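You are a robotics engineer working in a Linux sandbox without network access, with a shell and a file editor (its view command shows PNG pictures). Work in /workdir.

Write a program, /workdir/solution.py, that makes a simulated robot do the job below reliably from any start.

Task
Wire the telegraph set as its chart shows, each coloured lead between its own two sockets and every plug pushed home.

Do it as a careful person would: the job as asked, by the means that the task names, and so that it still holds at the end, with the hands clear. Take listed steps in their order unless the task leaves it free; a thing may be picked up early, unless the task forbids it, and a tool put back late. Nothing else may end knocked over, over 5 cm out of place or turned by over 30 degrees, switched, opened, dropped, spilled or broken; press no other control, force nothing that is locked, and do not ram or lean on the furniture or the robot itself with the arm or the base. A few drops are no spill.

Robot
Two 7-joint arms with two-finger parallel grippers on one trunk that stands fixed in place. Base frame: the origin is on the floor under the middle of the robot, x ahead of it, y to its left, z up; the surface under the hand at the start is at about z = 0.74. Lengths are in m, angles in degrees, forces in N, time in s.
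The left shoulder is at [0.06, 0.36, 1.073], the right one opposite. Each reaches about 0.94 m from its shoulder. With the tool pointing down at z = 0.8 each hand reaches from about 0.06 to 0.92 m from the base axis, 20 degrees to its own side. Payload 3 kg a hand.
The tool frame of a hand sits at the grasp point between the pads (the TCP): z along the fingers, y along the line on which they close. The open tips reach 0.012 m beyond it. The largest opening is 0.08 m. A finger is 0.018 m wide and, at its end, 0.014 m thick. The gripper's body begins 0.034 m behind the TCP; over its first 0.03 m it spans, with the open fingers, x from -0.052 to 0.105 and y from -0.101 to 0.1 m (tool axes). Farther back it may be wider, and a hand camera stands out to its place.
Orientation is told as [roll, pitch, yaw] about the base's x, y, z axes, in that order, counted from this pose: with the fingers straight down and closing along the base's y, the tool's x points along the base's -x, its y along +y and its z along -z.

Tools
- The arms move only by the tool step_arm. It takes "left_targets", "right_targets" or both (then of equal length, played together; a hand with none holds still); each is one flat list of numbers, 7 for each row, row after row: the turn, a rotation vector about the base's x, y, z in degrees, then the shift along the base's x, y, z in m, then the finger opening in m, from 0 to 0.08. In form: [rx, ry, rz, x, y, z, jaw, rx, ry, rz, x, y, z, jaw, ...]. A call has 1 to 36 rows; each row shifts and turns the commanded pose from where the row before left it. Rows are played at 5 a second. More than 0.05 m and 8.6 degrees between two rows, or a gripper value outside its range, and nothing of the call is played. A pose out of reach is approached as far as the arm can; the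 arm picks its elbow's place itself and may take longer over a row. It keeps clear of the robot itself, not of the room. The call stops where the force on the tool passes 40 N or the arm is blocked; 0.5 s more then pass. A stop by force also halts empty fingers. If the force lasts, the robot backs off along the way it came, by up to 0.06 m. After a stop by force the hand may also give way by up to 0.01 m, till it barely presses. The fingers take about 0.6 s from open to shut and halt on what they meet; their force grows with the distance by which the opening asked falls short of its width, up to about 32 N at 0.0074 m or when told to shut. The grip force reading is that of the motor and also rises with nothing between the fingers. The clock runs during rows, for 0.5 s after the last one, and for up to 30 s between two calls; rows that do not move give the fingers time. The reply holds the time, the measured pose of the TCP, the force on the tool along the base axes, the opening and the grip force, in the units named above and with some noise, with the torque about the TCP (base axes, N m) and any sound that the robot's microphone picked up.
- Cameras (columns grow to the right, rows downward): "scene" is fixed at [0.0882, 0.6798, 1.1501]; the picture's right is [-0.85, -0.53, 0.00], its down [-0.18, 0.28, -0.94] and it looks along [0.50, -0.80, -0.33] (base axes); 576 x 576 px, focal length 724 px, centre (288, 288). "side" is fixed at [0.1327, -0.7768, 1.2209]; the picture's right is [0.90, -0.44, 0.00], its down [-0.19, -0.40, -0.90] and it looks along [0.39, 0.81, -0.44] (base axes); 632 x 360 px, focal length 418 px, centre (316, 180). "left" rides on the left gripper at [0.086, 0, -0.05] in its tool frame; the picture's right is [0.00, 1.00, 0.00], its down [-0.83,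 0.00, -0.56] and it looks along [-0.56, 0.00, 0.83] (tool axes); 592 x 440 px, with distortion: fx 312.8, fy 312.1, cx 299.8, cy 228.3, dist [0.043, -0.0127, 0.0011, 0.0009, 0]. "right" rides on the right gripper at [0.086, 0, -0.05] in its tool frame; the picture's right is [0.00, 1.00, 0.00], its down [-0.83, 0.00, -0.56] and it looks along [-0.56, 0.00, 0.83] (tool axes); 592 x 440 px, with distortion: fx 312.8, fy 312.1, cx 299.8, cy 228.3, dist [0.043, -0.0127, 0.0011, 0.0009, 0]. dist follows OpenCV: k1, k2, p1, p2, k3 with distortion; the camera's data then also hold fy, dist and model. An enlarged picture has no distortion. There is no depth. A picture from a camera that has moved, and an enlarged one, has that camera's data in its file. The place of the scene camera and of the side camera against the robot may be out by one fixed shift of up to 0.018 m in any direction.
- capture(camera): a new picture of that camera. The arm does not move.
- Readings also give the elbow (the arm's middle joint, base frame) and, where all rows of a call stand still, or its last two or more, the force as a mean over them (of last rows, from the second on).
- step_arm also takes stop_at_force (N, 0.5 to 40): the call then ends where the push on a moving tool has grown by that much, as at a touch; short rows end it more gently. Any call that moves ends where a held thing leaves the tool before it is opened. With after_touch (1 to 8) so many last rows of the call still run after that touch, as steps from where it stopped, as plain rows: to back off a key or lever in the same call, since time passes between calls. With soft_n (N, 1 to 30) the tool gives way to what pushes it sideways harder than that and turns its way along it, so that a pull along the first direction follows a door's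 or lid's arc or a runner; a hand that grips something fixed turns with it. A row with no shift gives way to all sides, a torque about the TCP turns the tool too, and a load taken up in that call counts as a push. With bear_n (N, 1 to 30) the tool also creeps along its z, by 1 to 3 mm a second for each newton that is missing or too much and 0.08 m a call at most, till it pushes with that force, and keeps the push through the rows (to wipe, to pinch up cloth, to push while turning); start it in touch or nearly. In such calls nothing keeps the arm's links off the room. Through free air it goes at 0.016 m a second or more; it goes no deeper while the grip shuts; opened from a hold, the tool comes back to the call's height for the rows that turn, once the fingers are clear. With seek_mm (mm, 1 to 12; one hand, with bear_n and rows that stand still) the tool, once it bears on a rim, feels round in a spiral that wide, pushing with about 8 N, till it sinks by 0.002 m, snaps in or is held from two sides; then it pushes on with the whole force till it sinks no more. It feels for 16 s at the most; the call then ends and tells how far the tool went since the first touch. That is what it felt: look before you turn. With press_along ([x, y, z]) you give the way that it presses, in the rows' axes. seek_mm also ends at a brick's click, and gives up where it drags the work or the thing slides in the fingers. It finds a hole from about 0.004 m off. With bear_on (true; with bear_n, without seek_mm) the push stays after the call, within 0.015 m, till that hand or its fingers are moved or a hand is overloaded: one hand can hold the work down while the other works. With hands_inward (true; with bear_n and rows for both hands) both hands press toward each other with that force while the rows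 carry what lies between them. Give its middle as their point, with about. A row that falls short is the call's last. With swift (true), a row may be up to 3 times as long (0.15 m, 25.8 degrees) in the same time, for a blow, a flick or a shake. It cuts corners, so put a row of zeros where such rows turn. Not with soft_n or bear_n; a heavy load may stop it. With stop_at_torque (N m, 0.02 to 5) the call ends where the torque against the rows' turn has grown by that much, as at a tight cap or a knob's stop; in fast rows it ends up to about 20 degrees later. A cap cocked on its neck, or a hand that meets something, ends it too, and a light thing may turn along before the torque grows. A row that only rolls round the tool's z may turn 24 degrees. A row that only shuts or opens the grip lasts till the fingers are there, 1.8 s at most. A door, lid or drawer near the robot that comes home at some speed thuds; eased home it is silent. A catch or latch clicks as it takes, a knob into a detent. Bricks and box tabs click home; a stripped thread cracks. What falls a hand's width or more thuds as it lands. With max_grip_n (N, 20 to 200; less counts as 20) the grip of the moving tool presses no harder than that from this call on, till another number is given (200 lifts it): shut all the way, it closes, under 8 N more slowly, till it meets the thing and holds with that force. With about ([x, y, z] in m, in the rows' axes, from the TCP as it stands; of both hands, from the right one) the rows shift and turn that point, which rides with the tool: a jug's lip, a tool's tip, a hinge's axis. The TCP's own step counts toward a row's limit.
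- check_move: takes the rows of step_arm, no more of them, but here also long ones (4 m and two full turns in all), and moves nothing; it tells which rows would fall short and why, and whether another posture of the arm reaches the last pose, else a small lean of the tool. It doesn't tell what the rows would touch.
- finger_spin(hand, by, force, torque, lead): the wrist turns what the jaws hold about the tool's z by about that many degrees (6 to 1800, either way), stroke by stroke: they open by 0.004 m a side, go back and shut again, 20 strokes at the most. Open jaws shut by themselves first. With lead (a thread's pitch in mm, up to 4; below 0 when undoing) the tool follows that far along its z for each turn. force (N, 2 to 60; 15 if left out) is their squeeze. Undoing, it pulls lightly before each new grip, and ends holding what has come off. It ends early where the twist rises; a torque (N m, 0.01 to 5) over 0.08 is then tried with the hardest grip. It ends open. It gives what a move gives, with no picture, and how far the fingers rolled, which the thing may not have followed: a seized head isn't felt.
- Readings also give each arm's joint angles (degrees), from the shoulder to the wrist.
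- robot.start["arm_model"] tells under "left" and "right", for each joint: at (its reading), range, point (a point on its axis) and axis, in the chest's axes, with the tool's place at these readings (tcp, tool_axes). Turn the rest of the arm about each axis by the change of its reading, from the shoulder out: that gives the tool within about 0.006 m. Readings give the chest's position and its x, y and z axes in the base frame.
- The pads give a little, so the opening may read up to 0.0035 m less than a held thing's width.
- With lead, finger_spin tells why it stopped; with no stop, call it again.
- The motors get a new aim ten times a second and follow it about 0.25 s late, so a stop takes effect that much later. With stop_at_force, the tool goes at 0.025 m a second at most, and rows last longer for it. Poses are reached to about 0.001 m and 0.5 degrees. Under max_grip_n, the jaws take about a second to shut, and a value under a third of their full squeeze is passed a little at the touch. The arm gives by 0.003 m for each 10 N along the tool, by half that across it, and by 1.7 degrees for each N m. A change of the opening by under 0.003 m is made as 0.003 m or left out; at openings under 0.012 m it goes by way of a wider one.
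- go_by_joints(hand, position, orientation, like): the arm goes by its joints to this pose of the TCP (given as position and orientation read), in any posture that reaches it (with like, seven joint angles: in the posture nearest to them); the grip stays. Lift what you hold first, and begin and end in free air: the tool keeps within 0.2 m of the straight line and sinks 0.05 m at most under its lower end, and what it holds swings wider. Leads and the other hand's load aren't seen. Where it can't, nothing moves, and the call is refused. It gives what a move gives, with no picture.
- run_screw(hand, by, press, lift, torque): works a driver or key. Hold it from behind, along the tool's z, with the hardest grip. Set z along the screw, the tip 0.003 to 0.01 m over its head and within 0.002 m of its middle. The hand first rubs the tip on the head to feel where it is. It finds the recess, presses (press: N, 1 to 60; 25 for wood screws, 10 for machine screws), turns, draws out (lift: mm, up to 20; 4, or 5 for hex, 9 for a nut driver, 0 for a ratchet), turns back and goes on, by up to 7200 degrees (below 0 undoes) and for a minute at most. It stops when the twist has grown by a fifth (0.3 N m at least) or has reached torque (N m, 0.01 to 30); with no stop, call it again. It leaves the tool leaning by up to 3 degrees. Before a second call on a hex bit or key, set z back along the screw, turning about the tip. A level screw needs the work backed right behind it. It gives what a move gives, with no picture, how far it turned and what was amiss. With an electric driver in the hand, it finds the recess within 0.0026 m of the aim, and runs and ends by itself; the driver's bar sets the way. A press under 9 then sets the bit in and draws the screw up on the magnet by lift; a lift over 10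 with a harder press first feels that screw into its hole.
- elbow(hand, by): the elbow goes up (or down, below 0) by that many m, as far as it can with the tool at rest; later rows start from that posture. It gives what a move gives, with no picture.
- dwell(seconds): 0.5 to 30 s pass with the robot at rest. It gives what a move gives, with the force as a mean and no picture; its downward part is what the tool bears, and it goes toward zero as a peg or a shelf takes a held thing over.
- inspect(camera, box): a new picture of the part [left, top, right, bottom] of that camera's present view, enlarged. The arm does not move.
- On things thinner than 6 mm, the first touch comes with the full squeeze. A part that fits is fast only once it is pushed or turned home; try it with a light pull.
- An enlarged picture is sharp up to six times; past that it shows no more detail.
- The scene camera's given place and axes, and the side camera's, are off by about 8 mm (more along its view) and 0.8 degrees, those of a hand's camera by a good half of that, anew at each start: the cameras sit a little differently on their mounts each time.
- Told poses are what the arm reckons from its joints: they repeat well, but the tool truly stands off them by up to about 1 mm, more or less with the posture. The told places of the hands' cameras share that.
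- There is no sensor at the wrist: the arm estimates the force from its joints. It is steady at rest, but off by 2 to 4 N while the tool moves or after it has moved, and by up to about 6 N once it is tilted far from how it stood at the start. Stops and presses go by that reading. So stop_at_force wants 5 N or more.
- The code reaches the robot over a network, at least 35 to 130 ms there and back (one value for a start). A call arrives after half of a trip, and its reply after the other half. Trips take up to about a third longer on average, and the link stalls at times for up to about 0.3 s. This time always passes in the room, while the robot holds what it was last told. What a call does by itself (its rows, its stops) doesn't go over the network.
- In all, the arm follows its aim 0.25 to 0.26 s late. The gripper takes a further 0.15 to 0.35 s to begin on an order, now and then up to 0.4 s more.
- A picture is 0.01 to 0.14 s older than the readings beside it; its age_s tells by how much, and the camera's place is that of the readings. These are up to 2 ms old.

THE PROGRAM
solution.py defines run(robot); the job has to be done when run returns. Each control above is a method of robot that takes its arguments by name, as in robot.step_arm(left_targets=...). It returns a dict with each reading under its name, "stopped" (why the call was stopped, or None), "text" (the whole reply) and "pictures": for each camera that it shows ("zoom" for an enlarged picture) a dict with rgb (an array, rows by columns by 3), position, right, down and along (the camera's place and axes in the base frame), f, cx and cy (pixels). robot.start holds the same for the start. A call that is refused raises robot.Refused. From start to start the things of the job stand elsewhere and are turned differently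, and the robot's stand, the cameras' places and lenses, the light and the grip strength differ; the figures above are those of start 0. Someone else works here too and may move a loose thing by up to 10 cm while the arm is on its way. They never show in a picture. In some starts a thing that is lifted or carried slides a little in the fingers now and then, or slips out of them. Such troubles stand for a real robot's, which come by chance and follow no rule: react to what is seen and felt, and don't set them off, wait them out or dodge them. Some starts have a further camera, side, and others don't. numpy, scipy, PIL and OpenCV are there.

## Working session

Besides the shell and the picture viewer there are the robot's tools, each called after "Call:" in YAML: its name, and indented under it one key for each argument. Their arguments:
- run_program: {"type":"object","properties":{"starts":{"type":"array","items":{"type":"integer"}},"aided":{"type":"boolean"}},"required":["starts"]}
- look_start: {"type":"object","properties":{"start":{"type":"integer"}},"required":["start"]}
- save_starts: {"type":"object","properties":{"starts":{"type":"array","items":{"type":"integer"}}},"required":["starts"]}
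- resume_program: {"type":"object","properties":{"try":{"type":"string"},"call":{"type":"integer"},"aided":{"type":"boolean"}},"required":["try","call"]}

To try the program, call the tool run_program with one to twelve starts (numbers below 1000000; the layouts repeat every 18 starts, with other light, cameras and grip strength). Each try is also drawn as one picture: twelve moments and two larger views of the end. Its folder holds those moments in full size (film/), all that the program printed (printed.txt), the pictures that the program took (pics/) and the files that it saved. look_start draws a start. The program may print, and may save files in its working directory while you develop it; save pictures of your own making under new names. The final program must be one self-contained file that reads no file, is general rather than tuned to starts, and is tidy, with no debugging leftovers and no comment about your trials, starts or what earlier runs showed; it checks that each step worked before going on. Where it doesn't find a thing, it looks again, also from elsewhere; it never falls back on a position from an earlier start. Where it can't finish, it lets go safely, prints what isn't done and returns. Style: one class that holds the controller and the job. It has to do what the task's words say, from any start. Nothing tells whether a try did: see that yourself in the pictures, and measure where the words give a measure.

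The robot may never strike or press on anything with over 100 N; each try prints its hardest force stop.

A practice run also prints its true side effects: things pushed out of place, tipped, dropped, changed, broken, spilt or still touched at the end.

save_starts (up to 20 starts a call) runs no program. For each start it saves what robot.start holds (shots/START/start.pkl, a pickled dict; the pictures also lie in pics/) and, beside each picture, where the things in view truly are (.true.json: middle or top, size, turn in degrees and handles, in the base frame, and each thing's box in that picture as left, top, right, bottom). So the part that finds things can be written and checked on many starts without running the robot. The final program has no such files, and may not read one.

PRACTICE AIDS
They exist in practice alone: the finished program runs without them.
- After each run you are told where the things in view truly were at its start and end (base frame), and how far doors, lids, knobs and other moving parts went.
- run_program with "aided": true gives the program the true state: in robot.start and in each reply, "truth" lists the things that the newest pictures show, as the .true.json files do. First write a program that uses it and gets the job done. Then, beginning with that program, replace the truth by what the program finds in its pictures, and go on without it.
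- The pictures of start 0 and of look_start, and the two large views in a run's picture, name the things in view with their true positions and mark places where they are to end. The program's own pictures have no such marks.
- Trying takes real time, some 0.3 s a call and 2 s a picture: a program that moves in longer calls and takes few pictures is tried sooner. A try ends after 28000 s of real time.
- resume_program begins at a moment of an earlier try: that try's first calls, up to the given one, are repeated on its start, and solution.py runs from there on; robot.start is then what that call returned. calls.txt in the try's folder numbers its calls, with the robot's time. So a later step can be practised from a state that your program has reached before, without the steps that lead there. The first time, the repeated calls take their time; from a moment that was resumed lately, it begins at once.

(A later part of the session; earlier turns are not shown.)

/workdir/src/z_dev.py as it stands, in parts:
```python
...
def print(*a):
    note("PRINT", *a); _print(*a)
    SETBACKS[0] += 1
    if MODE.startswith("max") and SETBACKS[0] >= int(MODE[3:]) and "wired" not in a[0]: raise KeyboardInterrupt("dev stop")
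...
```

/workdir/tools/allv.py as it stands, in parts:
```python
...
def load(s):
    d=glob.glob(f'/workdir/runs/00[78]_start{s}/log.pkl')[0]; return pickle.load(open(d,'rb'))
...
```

Call:
run_program:
  starts: [100,101,102,103,104,105,106,107]
  aided: true

```text
start 100: the program ran to its end; ended at 777 s after 488 calls; force stops 0; side effects: none; picture: runs/035_start100/film.png
truly, at the start (base frame, m): red lead middle [0.713, 0.076, 0.743]; red plug middle [0.759, 0.31, 0.747], turned -11.0 degrees; red plug middle [0.666, -0.157, 0.747], turned 170.0 degrees; yellow lead middle [0.515, -0.031, 0.743]; yellow plug middle [0.505, 0.207, 0.747], turned 3.0 degrees; yellow plug middle [0.527, -0.268, 0.747], turned -177.0 degrees; blue lead middle [0.586, -0.123, 0.743]; blue plug middle [0.582, 0.115, 0.747], turned 0.0 degrees; blue plug middle [0.586, -0.361, 0.747], turned -180.0 degrees; green lead middle [0.491, -0.123, 0.743]; green plug middle [0.474, 0.115, 0.747], turned 4.0 degrees; green plug middle [0.506, -0.36, 0.747], turned -176.0 degrees; swivel mirror middle [0.594, 0.415, 0.784], turned -75.0 degrees; lens tube middle [0.705, 0.415, 0.8], turned -90.0 degrees; knurled nut middle [0.505, 0.37, 0.747], turned -90.0 degrees; new wheel middle [0.63, -0.535, 0.772], turned -90.0 degrees
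truly, at the end (base frame, m): red lead middle [0.565, 0.067, 0.756]; red plug middle [0.687, 0.09, 0.774], turned -90.0 degrees; red plug middle [0.687, 0.018, 0.774], turned -90.0 degrees; yellow lead middle [0.572, -0.152, 0.753]; yellow plug middle [0.687, -0.04, 0.774], turned -90.0 degrees; yellow plug middle [0.687, -0.242, 0.774], turned -90.0 degrees; blue lead middle [0.566, -0.242, 0.754]; blue plug middle [0.688, -0.3, 0.774], turned -90.0 degrees; blue plug middle [0.687, -0.17, 0.774], turned -90.0 degrees; green lead middle [0.578, 0.021, 0.754]; green plug middle [0.687, 0.148, 0.774], turned -90.0 degrees; green plug middle [0.688, -0.112, 0.774], turned -90.0 degrees; brass column middle [0.5, 0.455, 0.757], turned -90.0 degrees; knurled nut middle [0.505, 0.37, 0.747], turned -90.0 degrees; swivel mirror middle [0.594, 0.415, 0.784], turned -75.0 degrees; black eyepiece middle [0.65, 0.415, 0.77], turned -90.0 degrees
faults {'hang': 0, 'near': 0}
setback: the lead has slipped out of the fingers
setback: the lead has slipped out of the fingers
all four leads are wired as the chart shows, and every plug is home
steps: pick tip_set relay wire wire wire relay wire relay wire

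start 101: the program ran to its end; ended at 858 s after 491 calls; force stops 0; side effects: none; picture: runs/035_start101/film.png
truly, at the start (base frame, m): red lead middle [0.49, 0.036, 0.743]; red plug middle [0.497, 0.274, 0.747], turned -2.0 degrees; red plug middle [0.482, -0.202, 0.747], turned 178.0 degrees; yellow lead middle [0.358, -0.138, 0.743]; yellow plug middle [0.349, 0.099, 0.747], turned 9.0 degrees; yellow plug middle [0.365, -0.376, 0.747], turned -177.0 degrees; blue lead middle [0.436, -0.089, 0.743]; blue plug middle [0.451, 0.149, 0.747], turned -4.0 degrees; blue plug middle [0.419, -0.326, 0.747], turned 176.0 degrees; green lead middle [0.337, 0.049, 0.743]; green plug middle [0.335, 0.287, 0.747], turned 0.0 degrees; green plug middle [0.336, -0.189, 0.747], turned 177.0 degrees; lens tube middle [0.555, 0.465, 0.8], turned -90.0 degrees; swivel mirror middle [0.444, 0.465, 0.784], turned -75.0 degrees; black eyepiece middle [0.5, 0.465, 0.77], turned -90.0 degrees; new wheel middle [0.48, -0.485, 0.772], turned -90.0 degrees
truly, at the end (base frame, m): red lead middle [0.452, 0.103, 0.752]; red plug middle [0.572, 0.065, 0.774], turned -93.0 degrees; red plug middle [0.576, 0.137, 0.774], turned -93.0 degrees; yellow lead middle [0.445, -0.088, 0.755]; yellow plug middle [0.568, 0.007, 0.774], turned -97.0 degrees; yellow plug middle [0.557, -0.195, 0.774], turned -94.0 degrees; blue lead middle [0.435, -0.193, 0.755]; blue plug middle [0.554, -0.253, 0.774], turned 83.0 degrees; blue plug middle [0.561, -0.123, 0.774], turned 92.0 degrees; green lead middle [0.466, 0.083, 0.755]; green plug middle [0.565, -0.065, 0.774], turned -93.0 degrees; green plug middle [0.58, 0.194, 0.774], turned -93.0 degrees; swivel mirror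 middle [0.444, 0.465, 0.784], turned -75.0 degrees; new wheel middle [0.48, -0.485, 0.772], turned -90.0 degrees; black eyepiece middle [0.5, 0.465, 0.77], turned -90.0 degrees; lens tube middle [0.555, 0.465, 0.8], turned -90.0 degrees
faults {'hang': 1, 'both': 1}
setback: the lead has slipped out of the fingers
setback: the lead has slipped out of the fingers
all four leads are wired as the chart shows, and every plug is home
steps: relay wire wire relay wire relay pick wire relay wire

start 102: the program ran to its end; ended at 768 s after 474 calls; force stops 0; side effects: none; picture: runs/035_start102/film.png
truly, at the start (base frame, m): red lead middle [0.537, -0.038, 0.743]; red plug middle [0.555, 0.199, 0.747], turned -4.0 degrees; red plug middle [0.518, -0.276, 0.747], turned 176.0 degrees; yellow lead middle [0.464, -0.139, 0.743]; yellow plug middle [0.515, 0.09, 0.747], turned -23.0 degrees; yellow plug middle [0.457, -0.376, 0.747], turned -179.0 degrees; blue lead middle [0.446, -0.003, 0.743]; blue plug middle [0.454, 0.235, 0.747], turned -1.0 degrees; blue plug middle [0.437, -0.241, 0.747], turned 178.0 degrees; green lead middle [0.361, -0.072, 0.743]; green plug middle [0.368, 0.166, 0.747], turned -2.0 degrees; green plug middle [0.352, -0.31, 0.747], turned 178.0 degrees; telegraph set middle [0.651, -0.015, 0.813], turned -91.0 degrees; lens tube middle [0.605, 0.465, 0.8], turned -90.0 degrees; swivel mirror middle [0.494, 0.465, 0.784], turned -75.0 degrees; black eyepiece middle [0.55, 0.465, 0.77], turned -90.0 degrees
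truly, at the end (base frame, m): red lead middle [0.459, 0.138, 0.758]; red plug middle [0.58, 0.08, 0.774], turned 89.0 degrees; red plug middle [0.581, 0.152, 0.774], turned 88.0 degrees; yellow lead middle [0.464, -0.094, 0.752]; yellow plug middle [0.579, 0.022, 0.774], turned -91.0 degrees; yellow plug middle [0.576, -0.18, 0.774], turned -90.0 degrees; blue lead middle [0.453, -0.182, 0.755]; blue plug middle [0.578, -0.108, 0.774], turned -91.0 degrees; blue plug middle [0.576, -0.238, 0.774], turned -90.0 degrees; green lead middle [0.469, 0.086, 0.754]; green plug middle [0.581, 0.21, 0.774], turned -91.0 degrees; green plug middle [0.578, -0.05, 0.774], turned -91.0 degrees; swivel mirror middle [0.494, 0.465, 0.784], turned -75.0 degrees; knurled nut middle [0.405, 0.42, 0.747], turned -90.0 degrees; brass column middle [0.4, 0.505, 0.757], turned -90.0 degrees; new wheel middle [0.53, -0.485, 0.772], turned -90.0 degrees
faults {'near': 0, 'first': 0}
setback: the lead has slipped out of the fingers
setback: the lead has slipped out of the fingers
all four leads are wired as the chart shows, and every plug is home
steps: relay wire wire wire wire wire relay rake relay wire

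start 103: the program ran to its end; ended at 734 s after 430 calls; force stops 0; side effects: none; picture: runs/035_start103/film.png
truly, at the start (base frame, m): red lead middle [0.447, -0.02, 0.743]; red plug middle [0.454, 0.218, 0.747], turned -2.0 degrees; red plug middle [0.421, -0.255, 0.747], turned 168.0 degrees; yellow lead middle [0.351, 0.027, 0.743]; yellow plug middle [0.344, 0.265, 0.747], turned 1.0 degrees; yellow plug middle [0.394, -0.204, 0.747], turned -160.0 degrees; blue lead middle [0.437, -0.12, 0.743]; blue plug middle [0.41, 0.116, 0.747], turned 8.0 degrees; blue plug middle [0.476, -0.352, 0.747], turned -172.0 degrees; green lead middle [0.325, -0.099, 0.743]; green plug middle [0.301, 0.137, 0.747], turned 6.0 degrees; green plug middle [0.348, -0.336, 0.747], turned -174.0 degrees; telegraph set middle [0.625, -0.11, 0.813], turned -87.0 degrees; new wheel middle [0.48, -0.535, 0.772], turned -90.0 degrees; wheel stand middle [0.52, -0.535, 0.756], turned -90.0 degrees; wiring chart middle [0.827, -0.045, 0.873], turned -90.0 degrees
truly, at the end (base frame, m): red lead middle [0.422, 0.024, 0.753]; red plug middle [0.543, 0.052, 0.774], turned -88.0 degrees; red plug middle [0.547, -0.02, 0.774], turned -87.0 degrees; yellow lead middle [0.439, -0.189, 0.755]; yellow plug middle [0.55, -0.077, 0.774], turned -87.0 degrees; yellow plug middle [0.559, -0.279, 0.774], turned -88.0 degrees; blue lead middle [0.435, -0.282, 0.753]; blue plug middle [0.56, -0.337, 0.774], turned -87.0 degrees; blue plug middle [0.555, -0.207, 0.774], turned -87.0 degrees; green lead middle [0.436, -0.022, 0.756]; green plug middle [0.541, 0.11, 0.774], turned -87.0 degrees; green plug middle [0.553, -0.149, 0.774], turned -88.0 degrees; swivel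 mirror middle [0.444, 0.415, 0.784], turned -75.0 degrees; black eyepiece middle [0.5, 0.415, 0.77], turned -90.0 degrees; lens tube middle [0.555, 0.415, 0.8], turned -90.0 degrees; optics block middle [0.5, 0.415, 0.757], turned -90.0 degrees
faults {'both': 1, 'first': 1}
setback: the lead has slipped out of the fingers
setback: the lead has slipped out of the fingers
all four leads are wired as the chart shows, and every plug is home
steps: wire wire wire wire wire relay wire

start 104: the program ran to its end; ended at 1155 s after 826 calls; force stops 0; side effects: tg yellow a on the floor; tg yellow b on the floor; picture: runs/035_start104/film.png
truly, at the start (base frame, m): red lead middle [0.516, 0.203, 0.743]; red plug middle [0.525, 0.436, 0.747], turned -14.0 degrees; red plug middle [0.499, -0.03, 0.747], turned 172.0 degrees; yellow lead middle [0.489, 0.146, 0.744]; yellow plug middle [0.547, 0.376, 0.747], turned -4.0 degrees; yellow plug middle [0.432, -0.083, 0.747], turned 169.0 degrees; blue lead middle [0.484, -0.024, 0.744]; blue plug middle [0.472, 0.215, 0.747], turned 0.0 degrees; blue plug middle [0.491, -0.262, 0.747], turned -179.0 degrees; green lead middle [0.362, 0.162, 0.743]; green plug middle [0.359, 0.4, 0.747], turned 0.0 degrees; green plug middle [0.362, -0.076, 0.747], turned -180.0 degrees; telegraph set middle [0.647, 0.05, 0.813], turned -95.0 degrees; lens tube middle [0.605, 0.565, 0.8], turned -90.0 degrees; swivel mirror middle [0.494, 0.565, 0.784], turned -75.0 degrees; black eyepiece middle [0.55, 0.565, 0.77], turned -90.0 degrees
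truly, at the end (base frame, m): red lead middle [0.463, 0.207, 0.755]; red plug middle [0.582, 0.15, 0.774], turned -95.0 degrees; red plug middle [0.588, 0.222, 0.774], turned -95.0 degrees; yellow lead middle [0.372, 0.338, 0.004]; yellow plug middle [0.346, 0.285, 0.008], turned 74.0 degrees; yellow plug middle [0.239, 0.275, 0.01], turned -179.0 degrees; blue lead middle [0.44, -0.097, 0.754]; blue plug middle [0.565, -0.037, 0.774], turned -95.0 degrees; blue plug middle [0.554, -0.167, 0.774], turned -96.0 degrees; green lead middle [0.472, 0.164, 0.754]; green plug middle [0.592, 0.279, 0.774], turned -95.0 degrees; green plug middle [0.57, 0.02, 0.774], turned -95.0 degrees; thumb nut middle [0.555, -0.514, 0.82], turned -90.0 degrees; new wheel middle [0.53, -0.385, 0.772], turned -90.0 degrees; knurled nut middle [0.405, 0.52, 0.747], turned -90.0 degrees; swivel mirror middle [0.494, 0.565, 0.784], turned -75.0 degrees
faults {'both': 3, 'near': 1}
setback: the lead has slipped out of the fingers
setback: the blue plug does not lie as it seemed to
setback: the blue plug does not lie as it seemed to
setback: the lead has slipped out of the fingers
setback: the yellow lead is caught
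setback: the remaining leads are not to be seen
setback: the remaining leads are not to be seen
setback: the remaining leads are not to be seen
setback: the remaining leads are not to be seen
setback: the yellow lead cannot be gripped anywhere
setback: the remaining leads are not to be seen
setback: the remaining leads are not to be seen
setback: the yellow lead cannot be gripped anywhere
setback: the yellow lead cannot be gripped anywhere
setback: the yellow lead cannot be gripped anywhere
setback: the yellow lead cannot be gripped anywhere
setback: the yellow lead cannot be gripped anywhere
setback: the yellow lead cannot be gripped anywhere
setback: the remaining leads are not to be seen
setback: the yellow lead cannot be gripped anywhere
steps: wire relay wire wire wire unplug wire relay wire relay wire relay rake rake relay rake rake relay rake rake relay rake rake relay rake rake relay rake rake relay rake rake relay rake rake

start 105: the program ran to its end; ended at 889 s after 540 calls; force stops 0; side effects: none; picture: runs/035_start105/film.png
truly, at the start (base frame, m): red lead middle [0.513, 0.058, 0.743]; red plug middle [0.563, 0.29, 0.747], turned -13.0 degrees; red plug middle [0.454, -0.171, 0.747], turned 167.0 degrees; yellow lead middle [0.439, -0.062, 0.743]; yellow plug middle [0.508, 0.166, 0.747], turned -16.0 degrees; yellow plug middle [0.373, -0.291, 0.747], turned 164.0 degrees; blue lead middle [0.503, -0.146, 0.743]; blue plug middle [0.558, 0.082, 0.747], turned -1.0 degrees; blue plug middle [0.441, -0.375, 0.747], turned 170.0 degrees; green lead middle [0.386, 0.079, 0.743]; green plug middle [0.437, 0.312, 0.747], turned -13.0 degrees; green plug middle [0.333, -0.153, 0.747], turned 167.0 degrees; lens tube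 middle [0.555, 0.465, 0.8], turned -90.0 degrees; telegraph set middle [0.637, -0.028, 0.813], turned -86.0 degrees; swivel mirror middle [0.444, 0.465, 0.784], turned -75.0 degrees; black eyepiece middle [0.5, 0.465, 0.77], turned -90.0 degrees
truly, at the end (base frame, m): red lead middle [0.431, 0.101, 0.754]; red plug middle [0.558, 0.06, 0.774], turned -86.0 degrees; red plug middle [0.551, 0.131, 0.774], turned -86.0 degrees; yellow lead middle [0.459, -0.129, 0.761]; yellow plug middle [0.579, -0.2, 0.774], turned -85.0 degrees; yellow plug middle [0.563, 0.002, 0.774], turned -85.0 degrees; blue lead middle [0.456, -0.196, 0.758]; blue plug middle [0.583, -0.257, 0.774], turned -85.0 degrees; blue plug middle [0.573, -0.128, 0.774], turned -85.0 degrees; green lead middle [0.45, 0.063, 0.755]; green plug middle [0.547, 0.189, 0.774], turned -85.0 degrees; green plug middle [0.568, -0.07, 0.774], turned -86.0 degrees; swivel mirror middle [0.444, 0.465, 0.784], turned -75.0 degrees; black eyepiece middle [0.5, 0.465, 0.77], turned -90.0 degrees; new wheel middle [0.48, -0.485, 0.772], turned -90.0 degrees; lens tube middle [0.555, 0.465, 0.8], turned -90.0 degrees
faults {'both': 1, 'hang': 1}
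setback: the lead has slipped out of the fingers
setback: the lead has slipped out of the fingers
setback: the red lead is caught
all four leads are wired as the chart shows, and every plug is home
steps: relay wire wire relay wire relay wire relay pick tip_set relay wire

start 106: the program ran to its end; ended at 1329 s after 853 calls; force stops 0; side effects: none; picture: runs/035_start106/film.png
truly, at the start (base frame, m): red lead middle [0.605, 0.075, 0.743]; red plug middle [0.586, 0.312, 0.747], turned 5.0 degrees; red plug middle [0.625, -0.162, 0.747], turned -175.0 degrees; yellow lead middle [0.506, -0.098, 0.743]; yellow plug middle [0.477, 0.139, 0.747], turned 12.0 degrees; yellow plug middle [0.527, -0.335, 0.747], turned -175.0 degrees; blue lead middle [0.538, -0.008, 0.743]; blue plug middle [0.546, 0.23, 0.747], turned -4.0 degrees; blue plug middle [0.565, -0.241, 0.747], turned -161.0 degrees; green lead middle [0.486, 0.17, 0.743]; green plug middle [0.5, 0.407, 0.747], turned -4.0 degrees; green plug middle [0.471, -0.068, 0.747], turned 176.0 degrees; knurled nut middle [0.505, 0.47, 0.747], turned -90.0 degrees; swivel mirror middle [0.594, 0.515, 0.784], turned -75.0 degrees; black eyepiece middle [0.65, 0.515, 0.77], turned -90.0 degrees; brass column middle [0.5, 0.555, 0.757], turned -90.0 degrees
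truly, at the end (base frame, m): red lead middle [0.521, 0.198, 0.752]; red plug middle [0.635, 0.149, 0.774], turned -101.0 degrees; red plug middle [0.65, 0.22, 0.774], turned -102.0 degrees; yellow lead middle [0.488, 0.021, 0.755]; yellow plug middle [0.583, -0.106, 0.774], turned -101.0 degrees; yellow plug middle [0.624, 0.092, 0.774], turned -102.0 degrees; blue lead middle [0.465, -0.048, 0.749]; blue plug middle [0.57, -0.162, 0.773], turned -103.0 degrees; blue plug middle [0.591, 0.071, 0.748], turned -88.0 degrees; green lead middle [0.528, 0.178, 0.758]; green plug middle [0.662, 0.276, 0.774], turned -102.0 degrees; green plug middle [0.608, 0.022, 0.774], turned -102.0 degrees; knurled nut middle [0.505, 0.47, 0.747], turned -90.0 degrees; telegraph set middle [0.688, 0.042, 0.813], turned -102.0 degrees; swivel mirror middle [0.594, 0.515, 0.784], turned -75.0 degrees; brass column middle [0.5, 0.555, 0.757], turned -90.0 degrees
faults {'both': 1, 'near': 3}
setback: the lead has slipped out of the fingers
setback: the lead has slipped out of the fingers
setback: the lead has slipped out of the fingers
steps: relay wire wire wire wire relay wire unplug relay rake relay rake relay rake relay rake relay rake relay rake relay rake relay rake relay rake relay rake relay rake relay rake relay rake relay rake relay rake relay rake relay rake relay rake

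start 107: the program ran to its end; ended at 845 s after 506 calls; force stops 0; side effects: none; picture: runs/035_start107/film.png
truly, at the start (base frame, m): red lead middle [0.533, 0.057, 0.743]; red plug middle [0.542, 0.294, 0.747], turned -2.0 degrees; red plug middle [0.526, -0.179, 0.747], turned 169.0 degrees; yellow lead middle [0.48, -0.222, 0.743]; yellow plug middle [0.455, 0.003, 0.747], turned -15.0 degrees; yellow plug middle [0.506, -0.453, 0.747], turned 168.0 degrees; blue lead middle [0.508, -0.149, 0.745]; blue plug middle [0.559, 0.08, 0.747], turned -2.0 degrees; blue plug middle [0.442, -0.377, 0.747], turned 168.0 degrees; green lead middle [0.42, -0.039, 0.743]; green plug middle [0.452, 0.196, 0.747], turned -8.0 degrees; green plug middle [0.385, -0.275, 0.747], turned 172.0 degrees; telegraph set middle [0.668, -0.069, 0.813], turned -93.0 degrees; new wheel middle [0.53, -0.535, 0.772], turned -90.0 degrees; wheel stand middle [0.57, -0.535, 0.756], turned -90.0 degrees; thumb nut middle [0.555, -0.664, 0.82], turned -90.0 degrees
truly, at the end (base frame, m): red lead middle [0.481, 0.088, 0.752]; red plug middle [0.599, 0.028, 0.774], turned -93.0 degrees; red plug middle [0.603, 0.1, 0.774], turned -93.0 degrees; yellow lead middle [0.473, -0.123, 0.753]; yellow plug middle [0.586, -0.231, 0.774], turned -93.0 degrees; yellow plug middle [0.596, -0.03, 0.774], turned -93.0 degrees; blue lead middle [0.464, -0.224, 0.753]; blue plug middle [0.583, -0.289, 0.774], turned -92.0 degrees; blue plug middle [0.589, -0.159, 0.774], turned -93.0 degrees; green lead middle [0.49, 0.037, 0.755]; green plug middle [0.592, -0.101, 0.774], turned -93.0 degrees; green plug middle [0.605, 0.158, 0.774], turned -93.0 degrees; swivel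 mirror middle [0.494, 0.415, 0.784], turned -75.0 degrees; brass column middle [0.4, 0.455, 0.757], turned -90.0 degrees; knurled nut middle [0.405, 0.37, 0.747], turned -90.0 degrees; black eyepiece middle [0.55, 0.415, 0.77], turned -90.0 degrees
faults {'both': 1, 'near': 3}
setback: the lead has slipped out of the fingers
setback: the lead has slipped out of the fingers
all four leads are wired as the chart shows, and every plug is home
steps: relay wire wire wire relay wire wire unplug wire
```

```bash
cd /workdir && tools/tr.sh 035_start104 | cut -c1-300 | sed -n '/FAULT near/,$p' | head -48; echo; tools/tr.sh 035_start106 | cut -c1-300 | sed -n '/FAULT near/,$p' | head -22
```

```text
#188 FAULT near left
#190 PRINT setback: the lead has slipped out of the fingers
#202 < survey (<red cov[(1)] [[0.525 0.436] 76 l -0.09] [[0.499 -0.028] -103 NOGRIP]>, <yellow [[0.543 0.374] 86 l -0.07] [[0.433 -0.08] -102 r -0.02]>, <blue cov[(1)] [[0.521 0.028] -12 m0.86 l 1.17 loop]>)
#202 > wire (<blue cov
#208 PRINT setback: the blue plug does not lie as it seemed to
#217 < survey (<red cov[(1)] [[0.525 0.436] 76 l -0.09] [[0.499 -0.028] -103 NOGRIP]>, <yellow [[0.543 0.374] 84 l -0.07] [[0.431 -0.082] -102 r -0.02]>, <blue cov[(1)] [[0.523 0.026] -15 l 2.15 loop]>)
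#217 > wire (<blue cov
#223 PRINT setback: the blue plug does not lie as it seemed to
#232 < survey (<red cov[(1)] [[0.525 0.436] 76 l -0.09] [[0.499 -0.028] -103 NOGRIP]>, <yellow [[0.543 0.374] 85 l -0.07] [[0.431 -0.082] -103 r -0.02]>, <blue cov[(1)] [[0.525 0.026] -12 m0.86 NOGRIP loop]>)
#232 > unplug (<blue cov
#242 < course ([0.4596 -0.1795 1.2598], -4.7, 11.8) ([0.4048 0.2954 0.7798], 90, 11.8) cost [0.09, 0.09, 0.11] 524
#262 < survey (<red cov[(1)] [[0.525 0.436] 76 l -0.09] [[0.497 -0.03] -103 NOGRIP]>, <yellow [[0.543 0.374] 86 l -0.07] [[0.431 -0.082] -101 r 1.07]>, <blue [[0.415 0.3] 101 l -0.06] [[0.409 -0.168] -113 r -0.03]>)
#262 > wire (<blue 
#283 > insert (right, 7)
#302 > insert (left, 5)
#333 < survey (<red cov[(1)] [[0.525 0.436] 76 l -0.09] [[0.497 -0.032] noplug NOGRIP loop]>, <yellow [[0.545 0.374] 86 l -0.07] [[0.433 -0.08] -103 r -0.02 loop]>)
#341 < survey (<red cov[(1)] [[0.525 0.436] 76 l -0.09] [[0.496 -0.032] noplug NOGRIP loop]>, <yellow [[0.545 0.374] 87 l -0.07] [[0.434 -0.081] -102 r -0.02 loop]>)
#349 < survey (<red cov[(1)] [[0.525 0.436] 76 l -0.09] [[0.495 -0.031] noplug NOGRIP loop]>, <yellow [[0.545 0.374] 86 l -0.07] [[0.433 -0.08] -103 r -0.02 loop]>)
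#349 > relay (<yellow 
#361 < course ([0.4388 0.4249 1.2598], 85.8, 11.9) ([0.4348 -0.0958 0.7798], -90, 11.9) cost [0.36, 0.36, 0.38] 569
#382 < survey (<red [[0.525 0.436] 76 l -0.09] [[0.498 -0.031] -103 m0.77 NOGRIP loop]>, <yellow [[0.413 0.368] 104 l -0.07] [[0.424 -0.097] -82 r -0.02 loop]>)
#382 > wire (<yellow 
#400 FAULT both right
#402 PRINT setback: the lead has slipped out of the fingers
#406 < course ([0.4489 0.4382 1.2598], 75.1, 11.9) ([0.4348 -0.0854 0.7798], -90, 11.9) cost [0.32, 0.36, 0.37] 570
   #408 STOP 640.3 {'': 11} l [0.4157, 0.4129, 1.1583] [-0.2, -12.0, 75.1] F[-1.4, -1.6, -4.0] o0.0127 
#415 PRINT setback: the yellow lead is caught
#424 < survey (<red [[0.525 0.436] 76 l -0.09] [[0.498 -0.031] -103 m0.77 NOGRIP loop]>)
#430 < survey (<red [[0.525 0.436] 77 l -0.09] [[0.497 -0.032] -103 m0.79 NOGRIP loop]>)
#436 < survey (<red [[0.525 0.436] 76 l -0.09] [[0.499 -0.032] -103 m0.76 NOGRIP loop]>, <yellow [[0.669 -0.508] noplug L145 NOGRIP] [[0.551 -0.562] 75 m0.76 L145 NOGRIP]>)
#436 > relay (<red 
#446 < course ([0.448 0.4384 1.2598], 76.1, 12.1) ([0.4348 -0.0803 0.7798], -90, 12.1) cost [0.29, 0.34, 0.34] 572
#466 < survey (<red [[0.439 0.386] 84 l -0.08] [[0.433 -0.083] -89 r -0.02 loop]>)
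#473 < survey (<red [[0.439 0.386] 84 l -0.08] [[0.433 -0.082] -88 r -0.02 loop]>)
#480 < survey (<red [[0.437 0.386] 85 l -0.08] [[0.433 -0.082] -90 r -0.02 loop]>, <yellow [[0.667 -0.51] noplug L140 NOGRIP] [[0.549 -0.562] 80 m0.73 L140 NOGRIP]>)
#480 > wire (<red 
#498 > insert (left, 1)
#517 > insert (right, 2)
#547 < survey ()
#552 < survey ()
#557 < survey ()
#557 PRINT setback: the remaining leads are not to be seen
#567 < survey ()
#572 < survey ()
#577 < survey ()
#577 PRINT setback: the remaining leads are not to be seen
#586 < survey ()
#591 < survey ()

#409 FAULT near left
#411 PRINT setback: the lead has slipped out of the fingers
#424 < survey (<blue [[0.59 0.067] 6 m0.81 L455 NOGRIP loop]>)
#424 > unplug (<blue 
   #430 STOP 710.1 {'': 15} r [0.6242, -0.1628, 0.7806] [-0.3, -11.6, -1.7] F[-7.7, 1.5, 2.1] o0.013 
#431 < course ([0.5602 -0.1916 1.2588], -1.7, 11.6) ([0.5052 0.2804 0.7788], 90, 11.6) cost [0.21, 0.22, 0.23] 510
   #433 STOP 712.5 {'': 11} r [0.624, -0.1627, 0.7813] [-0.3, -11.0, -2.0] F[0.0, 1.2, 0.1] o0.013 
   #434 STOP 713.9 r [0.528, -0.1644, 0.7991] [0.1, -12.2, -0.7] F[0.9, 0.7, -1.5] o0.0 held thing left the tool
#434 PRINT setback: the lead has slipped out of the fingers
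#452 < survey (<blue [[0.589 0.072] 2 NOGRIP loop] [[0.565 -0.156] -9 m0.78 NOGRIP]>)
#452 > relay (<blue 
#452 > rake (3, [[0.565 -0.156] -9 
   #456 STOP 747.0 {'': 8} r [0.5482, -0.1612, 0.7904] [-0.2, -14.8, -11.9] F[-0.5, 1.4, 1.5] o0.0 
#475 < survey (<blue [[0.589 0.072] 2 NOGRIP loop] [[0.563 -0.156] -10 m0.76 NOGRIP]>)
#475 > relay (<blue 
#475 > rake (3, [[0.563 -0.156] -10
   #479 STOP 783.6 {'': 8} r [0.5502, -0.1614, 0.7912] [-0.2, -15.1, -12.0] F[0.1, -0.2, 1.7] o0.0 
#498 < survey (<blue [[0.589 0.072] 2 NOGRIP loop] [[0.563 -0.156] -10 m0.75 NOGRIP]>)
#498 > relay (<blue 
#498 > rake (3, [[0.563 -0.156] -10
   #502 STOP 814.7 {'': 8} r [0.5492, -0.1615, 0.791] [0.1, -14.8, -11.8] F[-0.1, 2.0, 2.2] o0.0 
#521 < survey (<blue [[0.589 0.072] 2 NOGRIP loop] [[0.562 -0.156] -10 m0.78 NOGRIP]>)
```

```bash
cd /workdir && grep -n "" runs/035_start106/trace.txt | sed -n '/> unplug/,/PRINT/p' | cut -d: -f2- | cut -c1-190 | head -24; echo;  grep -n "" runs/035_start104/trace.txt | sed -n '/#399/,/#416/p' | cut -d: -f2- | cut -c1-230;  echo; for s in 104 107; do sed -n '/> unplug/,/> lay_out/p' runs/035_start$s/trace.txt | cut -c1-170 | head -9; done
python3 - <<'E'
import pickle
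log=pickle.load(open('/workdir/runs/035_start104/log.pkl','rb'))
for i in range(398,417):
    print(i,[t['centre'] for t in log[i][2].get('truth') or [] if t['name']=='yellow plug'])
E
```

```text
> unplug (<blue cov  [[0.59  0.067] 6 m0.81 L455 NOGRIP loop]>)
      #425 t697.0  l [0.3593, 0.6004, 1.0184] [0.2, 0.1, -0.1] F[-0.1, -0.6, -0.7] o0.026 r [0.6383, -0.1679, 0.9196] [-0.3, -11.9, -0.6] F[-0.4, 0.3, -0.3] o0.0257 
      #426 t704.0 {'stop_at_force': 10} r [0.6575, -0.1655, 0.7793] [0.0, -12.2, -0.7] F[-0.7, 0.4, -0.9] o0.0257 
      #427 t704.8 {'stop_at_force': 10} r [0.659, -0.1671, 0.7806] [0.4, -11.9, -0.8] F[-0.5, 0.6, -1.3] o0.0257 
      #428 t706.1  r [0.6592, -0.1676, 0.7802] [0.4, -11.8, -0.8] F[-0.6, 0.5, -0.7] o0.013 
      #429 t708.9 {'stop_at_force': 28} r [0.635, -0.1641, 0.781] [0.0, -12.5, -1.3] F[19.6, 10.5, -0.5] o0.013 
      #430 t710.1 {'stop_at_force': 15} r [0.6242, -0.1628, 0.7806] [-0.3, -11.6, -1.7] F[-7.7, 1.5, 2.1] o0.013 stopped in row 1 (right hand): the force on the tool changed by as much as wa
> lay_out (right)
      #431 t711.3  l [0.3596, 0.5996, 1.0187] [0.2, 0.1, -0.1] F[-0.2, 0.9, -0.2] o0.026 
< course ([ 0.5602 -0.1916  1.2588], -1.7, 11.6) ([0.5052 0.2804 0.7788], 90, 11.6) cost [0.21, 0.22, 0.23] 510
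      #433 t712.5 {'stop_at_force': 11} r [0.624, -0.1627, 0.7813] [-0.3, -11.0, -2.0] F[0.0, 1.2, 0.1] o0.013 stopped in row 1 (right hand): the force on the tool changed by as much as was 
      #434 t713.9  r [0.528, -0.1644, 0.7991] [0.1, -12.2, -0.7] F[0.9, 0.7, -1.5] o0.0 stopped in row 5 (right hand): the held thing left the tool; the commanded pose is now the measured on
! put_back RuntimeError('the lead has slipped out of the fingers')
! lay_out RuntimeError('the lead has slipped out of the fingers')
! unplug RuntimeError('the lead has slipped out of the fingers')
PRINT setback: the lead has slipped out of the fingers

      #399 t610.3  r [0.4249, -0.0944, 0.7544] [-0.2, -12.2, -82.1] F[0.0, -0.5, -1.1] o0.0127 
> lift_by_both_plugs ()
      #400 t621.4 {'stop_at_force': 11} l [0.3609, 0.3691, 0.9938] [0.1, -11.9, 75.1] F[1.4, -0.8, 0.8] o0.013 r [0.3249, -0.0594, 0.9946] [0.1, -11.9, -84.9] F[-0.8, 0.3, -2.8] o0.0127 
FAULT both right
      #401 t622.8  r [0.3245, -0.059, 0.9947] [0.1, -11.9, -84.9] F[0.1, -0.5, -1.5] o0.0197  heard: thud, thud
      #402 t624.1  r [0.3245, -0.059, 0.9947] [0.1, -11.9, -84.9] F[0.2, -0.4, -1.5] o0.0 
! lift_by_both_plugs RuntimeError('the lead has slipped out of the fingers')
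! wire RuntimeError('the lead has slipped out of the fingers')
PRINT setback: the lead has slipped out of the fingers
      #403 t625.5  r [0.3245, -0.059, 0.9947] [0.1, -11.9, -84.9] F[0.2, -0.3, -1.5] o0.0259 
      #404 t626.4  r [0.3245, -0.059, 0.9947] [0.1, -11.9, -84.9] F[0.2, -0.4, -1.5] o0.0259 
      #405 t627.4  l [0.3611, 0.3692, 0.9938] [0.1, -11.9, 75.1] F[1.2, -0.7, 0.8] o0.013 
> lay_out (left)
      #406 t631.9  r [0.3603, -0.5988, 1.0197] [0.0, -0.1, 0.2] F[0.0, 0.3, -0.7] o0.0259 
< course ([0.4489 0.4382 1.2598], 75.1, 11.9) ([ 0.4348 -0.0854  0.7798], -90, 11.9) cost [0.32, 0.36, 0.37] 570
      #408 t640.3 {'stop_at_force': 11} l [0.4157, 0.4129, 1.1583] [-0.2, -12.0, 75.1] F[-1.4, -1.6, -4.0] o0.0127 stopped in row 7 (left hand): the force on the tool changed by as much as was asked; the commanded pose now lies on
      #409 t643.9  l [0.4151, 0.3621, 0.8014] [0.0, -11.7, 104.0] F[0.5, -0.1, 1.2] o0.0127 
      #410 t644.6  l [0.4135, 0.3631, 0.7998] [0.3, -12.2, 103.9] F[0.7, -0.9, 1.5] o0.0127 
      #411 t647.1 {'stop_at_force': 8} l [0.4152, 0.3632, 0.7616] [-0.4, -12.0, 104.1] F[-0.5, 1.5, 4.9] o0.0127 
      #412 t648.2 {'stop_at_force': 6} l [0.4154, 0.3635, 0.7616] [0.0, -11.9, 104.0] F[0.1, 0.2, 3.5] o0.0127 stopped in row 2 (left hand): the force on the tool changed by as much as was asked; the commanded pose now lies on the
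      #413 t648.9  l [0.4149, 0.3629, 0.7621] [0.0, -12.0, 104.0] F[1.0, 1.1, 3.0] o0.0127 
< touch_down False 0.0s
      #414 t650.1  l [0.4147, 0.3627, 0.762] [0.3, -12.4, 104.0] F[1.2, -0.2, 0.8] o0.0259 
      #415 t651.7  l [0.4166, 0.3527, 0.918] [-0.1, -12.2, 104.1] F[0.2, 0.8, 0.6] o0.0259  heard: thud, thud
! lay_out RuntimeError('the yellow lead is caught')
PRINT setback: the yellow lead is caught
      #416 t652.6  l [0.4174, 0.352, 0.9208] [-0.2, -12.4, 104.1] F[-0.1, -0.2, 0.8] o0.0259 r [0.3603, -0.5989, 1.0198] [0.0, -0.1, 0.2] F[-0.6, 0.7, -1.7] o0.0259 

> unplug (<blue cov[np.int64(1)]  [[0.525 0.026] -12 m0.86 L495 NOGRIP loop]>)
      #236 t326.9  l [0.36, 0.5998, 1.0195] [0.2, 0.1, 0.3] F[0.8, -1.1, 0.6] o0.0259 r [0.527, -0.1651, 0.9193] [0.1, -11.7, -5.1] F[-0.3, -0.6, -1.9] o0.0262 
      #237 t333.1 {'stop_at_force': 10} r [0.5474, -0.166, 0.7808] [-0.3, -12.1, -4.9] F[-0.6, -0.7, -1.4] o0.0262 
      #238 t333.9 {'stop_at_force': 10} r [0.5473, -0.166, 0.7809] [-0.3, -12.1, -4.9] F[-0.6, -0.7, -1.4] o0.0262 
      #239 t335.2  r [0.5467, -0.167, 0.7809] [0.0, -11.7, -4.5] F[-0.8, -1.8, -1.3] o0.0127 
      #240 t338.0 {'stop_at_force': 28} r [0.5178, -0.1648, 0.7811] [0.1, -11.8, -4.6] F[0.0, -0.1, -0.4] o0.0127  heard: pop
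      #241 t340.7 {'stop_at_force': 15} r [0.4975, -0.1631, 0.8304] [0.1, -11.8, -4.7] F[-0.2, -0.8, -1.3] o0.0127 
> lay_out (right)
> unplug (<green cov  [[ 0.525 -0.158] -41 m0.74 L455 NOGRIP loop]>)
      #414 t674.6  l [0.5754, 0.1604, 0.9187] [0.3, -11.6, -2.7] F[0.4, 0.2, -0.6] o0.0263 r [0.36, -0.5993, 1.0193] [-0.1, -0.3, -0.1] F[-0.8, 1.2, 1.5] o0.0259 
      #415 t681.5 {'stop_at_force': 10} l [0.5962, 0.1575, 0.7823] [0.0, -12.0, -2.7] F[2.8, -0.4, 0.4] o0.0263 
      #416 t682.3 {'stop_at_force': 10} l [0.5948, 0.1589, 0.782] [0.0, -12.0, -2.7] F[2.2, -0.6, -0.9] o0.0263 
      #417 t683.6  l [0.5947, 0.1587, 0.7819] [0.0, -12.0, -2.3] F[1.9, -0.7, -2.1] o0.0126 
      #418 t686.2 {'stop_at_force': 28} l [0.5652, 0.1603, 0.7818] [0.0, -12.1, -2.3] F[2.2, -2.4, -3.0] o0.0126  heard: pop
      #419 t688.9 {'stop_at_force': 15} l [0.5447, 0.1606, 0.8319] [0.0, -12.1, -2.3] F[1.6, -0.5, -1.3] o0.0126 
> lay_out (left)
398 [[0.425, -0.101, 0.747], [0.413, 0.369, 0.747]]
399 [[0.426, -0.101, 0.747], [0.413, 0.369, 0.747]]
400 [[0.326, -0.066, 0.987], [0.362, 0.375, 0.986]]
401 [[0.316, 0.304, 0.563], [0.362, 0.375, 0.986]]
402 [[0.302, 0.368, 0.56], [0.362, 0.375, 0.986]]
403 [[0.317, 0.335, 0.557], [0.362, 0.375, 0.986]]
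404 [[0.307, 0.319, 0.556], [0.362, 0.375, 0.986]]
405 [[0.305, 0.325, 0.556], [0.362, 0.375, 0.986]]
406 [[0.315, 0.314, 0.555], [0.362, 0.375, 0.986]]
407 [[0.315, 0.314, 0.555], [0.362, 0.375, 0.986]]
408 [[0.314, 0.34, 0.698], [0.417, 0.418, 1.15]]
409 [[0.283, 0.335, 0.423], [0.413, 0.368, 0.793]]
410 [[0.288, 0.334, 0.42], [0.412, 0.369, 0.792]]
411 [[0.287, 0.33, 0.414], [0.414, 0.369, 0.754]]
412 [[0.289, 0.329, 0.414], [0.414, 0.369, 0.754]]
413 [[0.292, 0.328, 0.413], [0.413, 0.369, 0.754]]
414 [[0.298, 0.32, 0.391], [0.414, 0.368, 0.749]]
415 [[0.346, 0.287, 0.008], [0.234, 0.276, 0.01]]
416 [[0.346, 0.285, 0.008], [0.239, 0.275, 0.01]]
```

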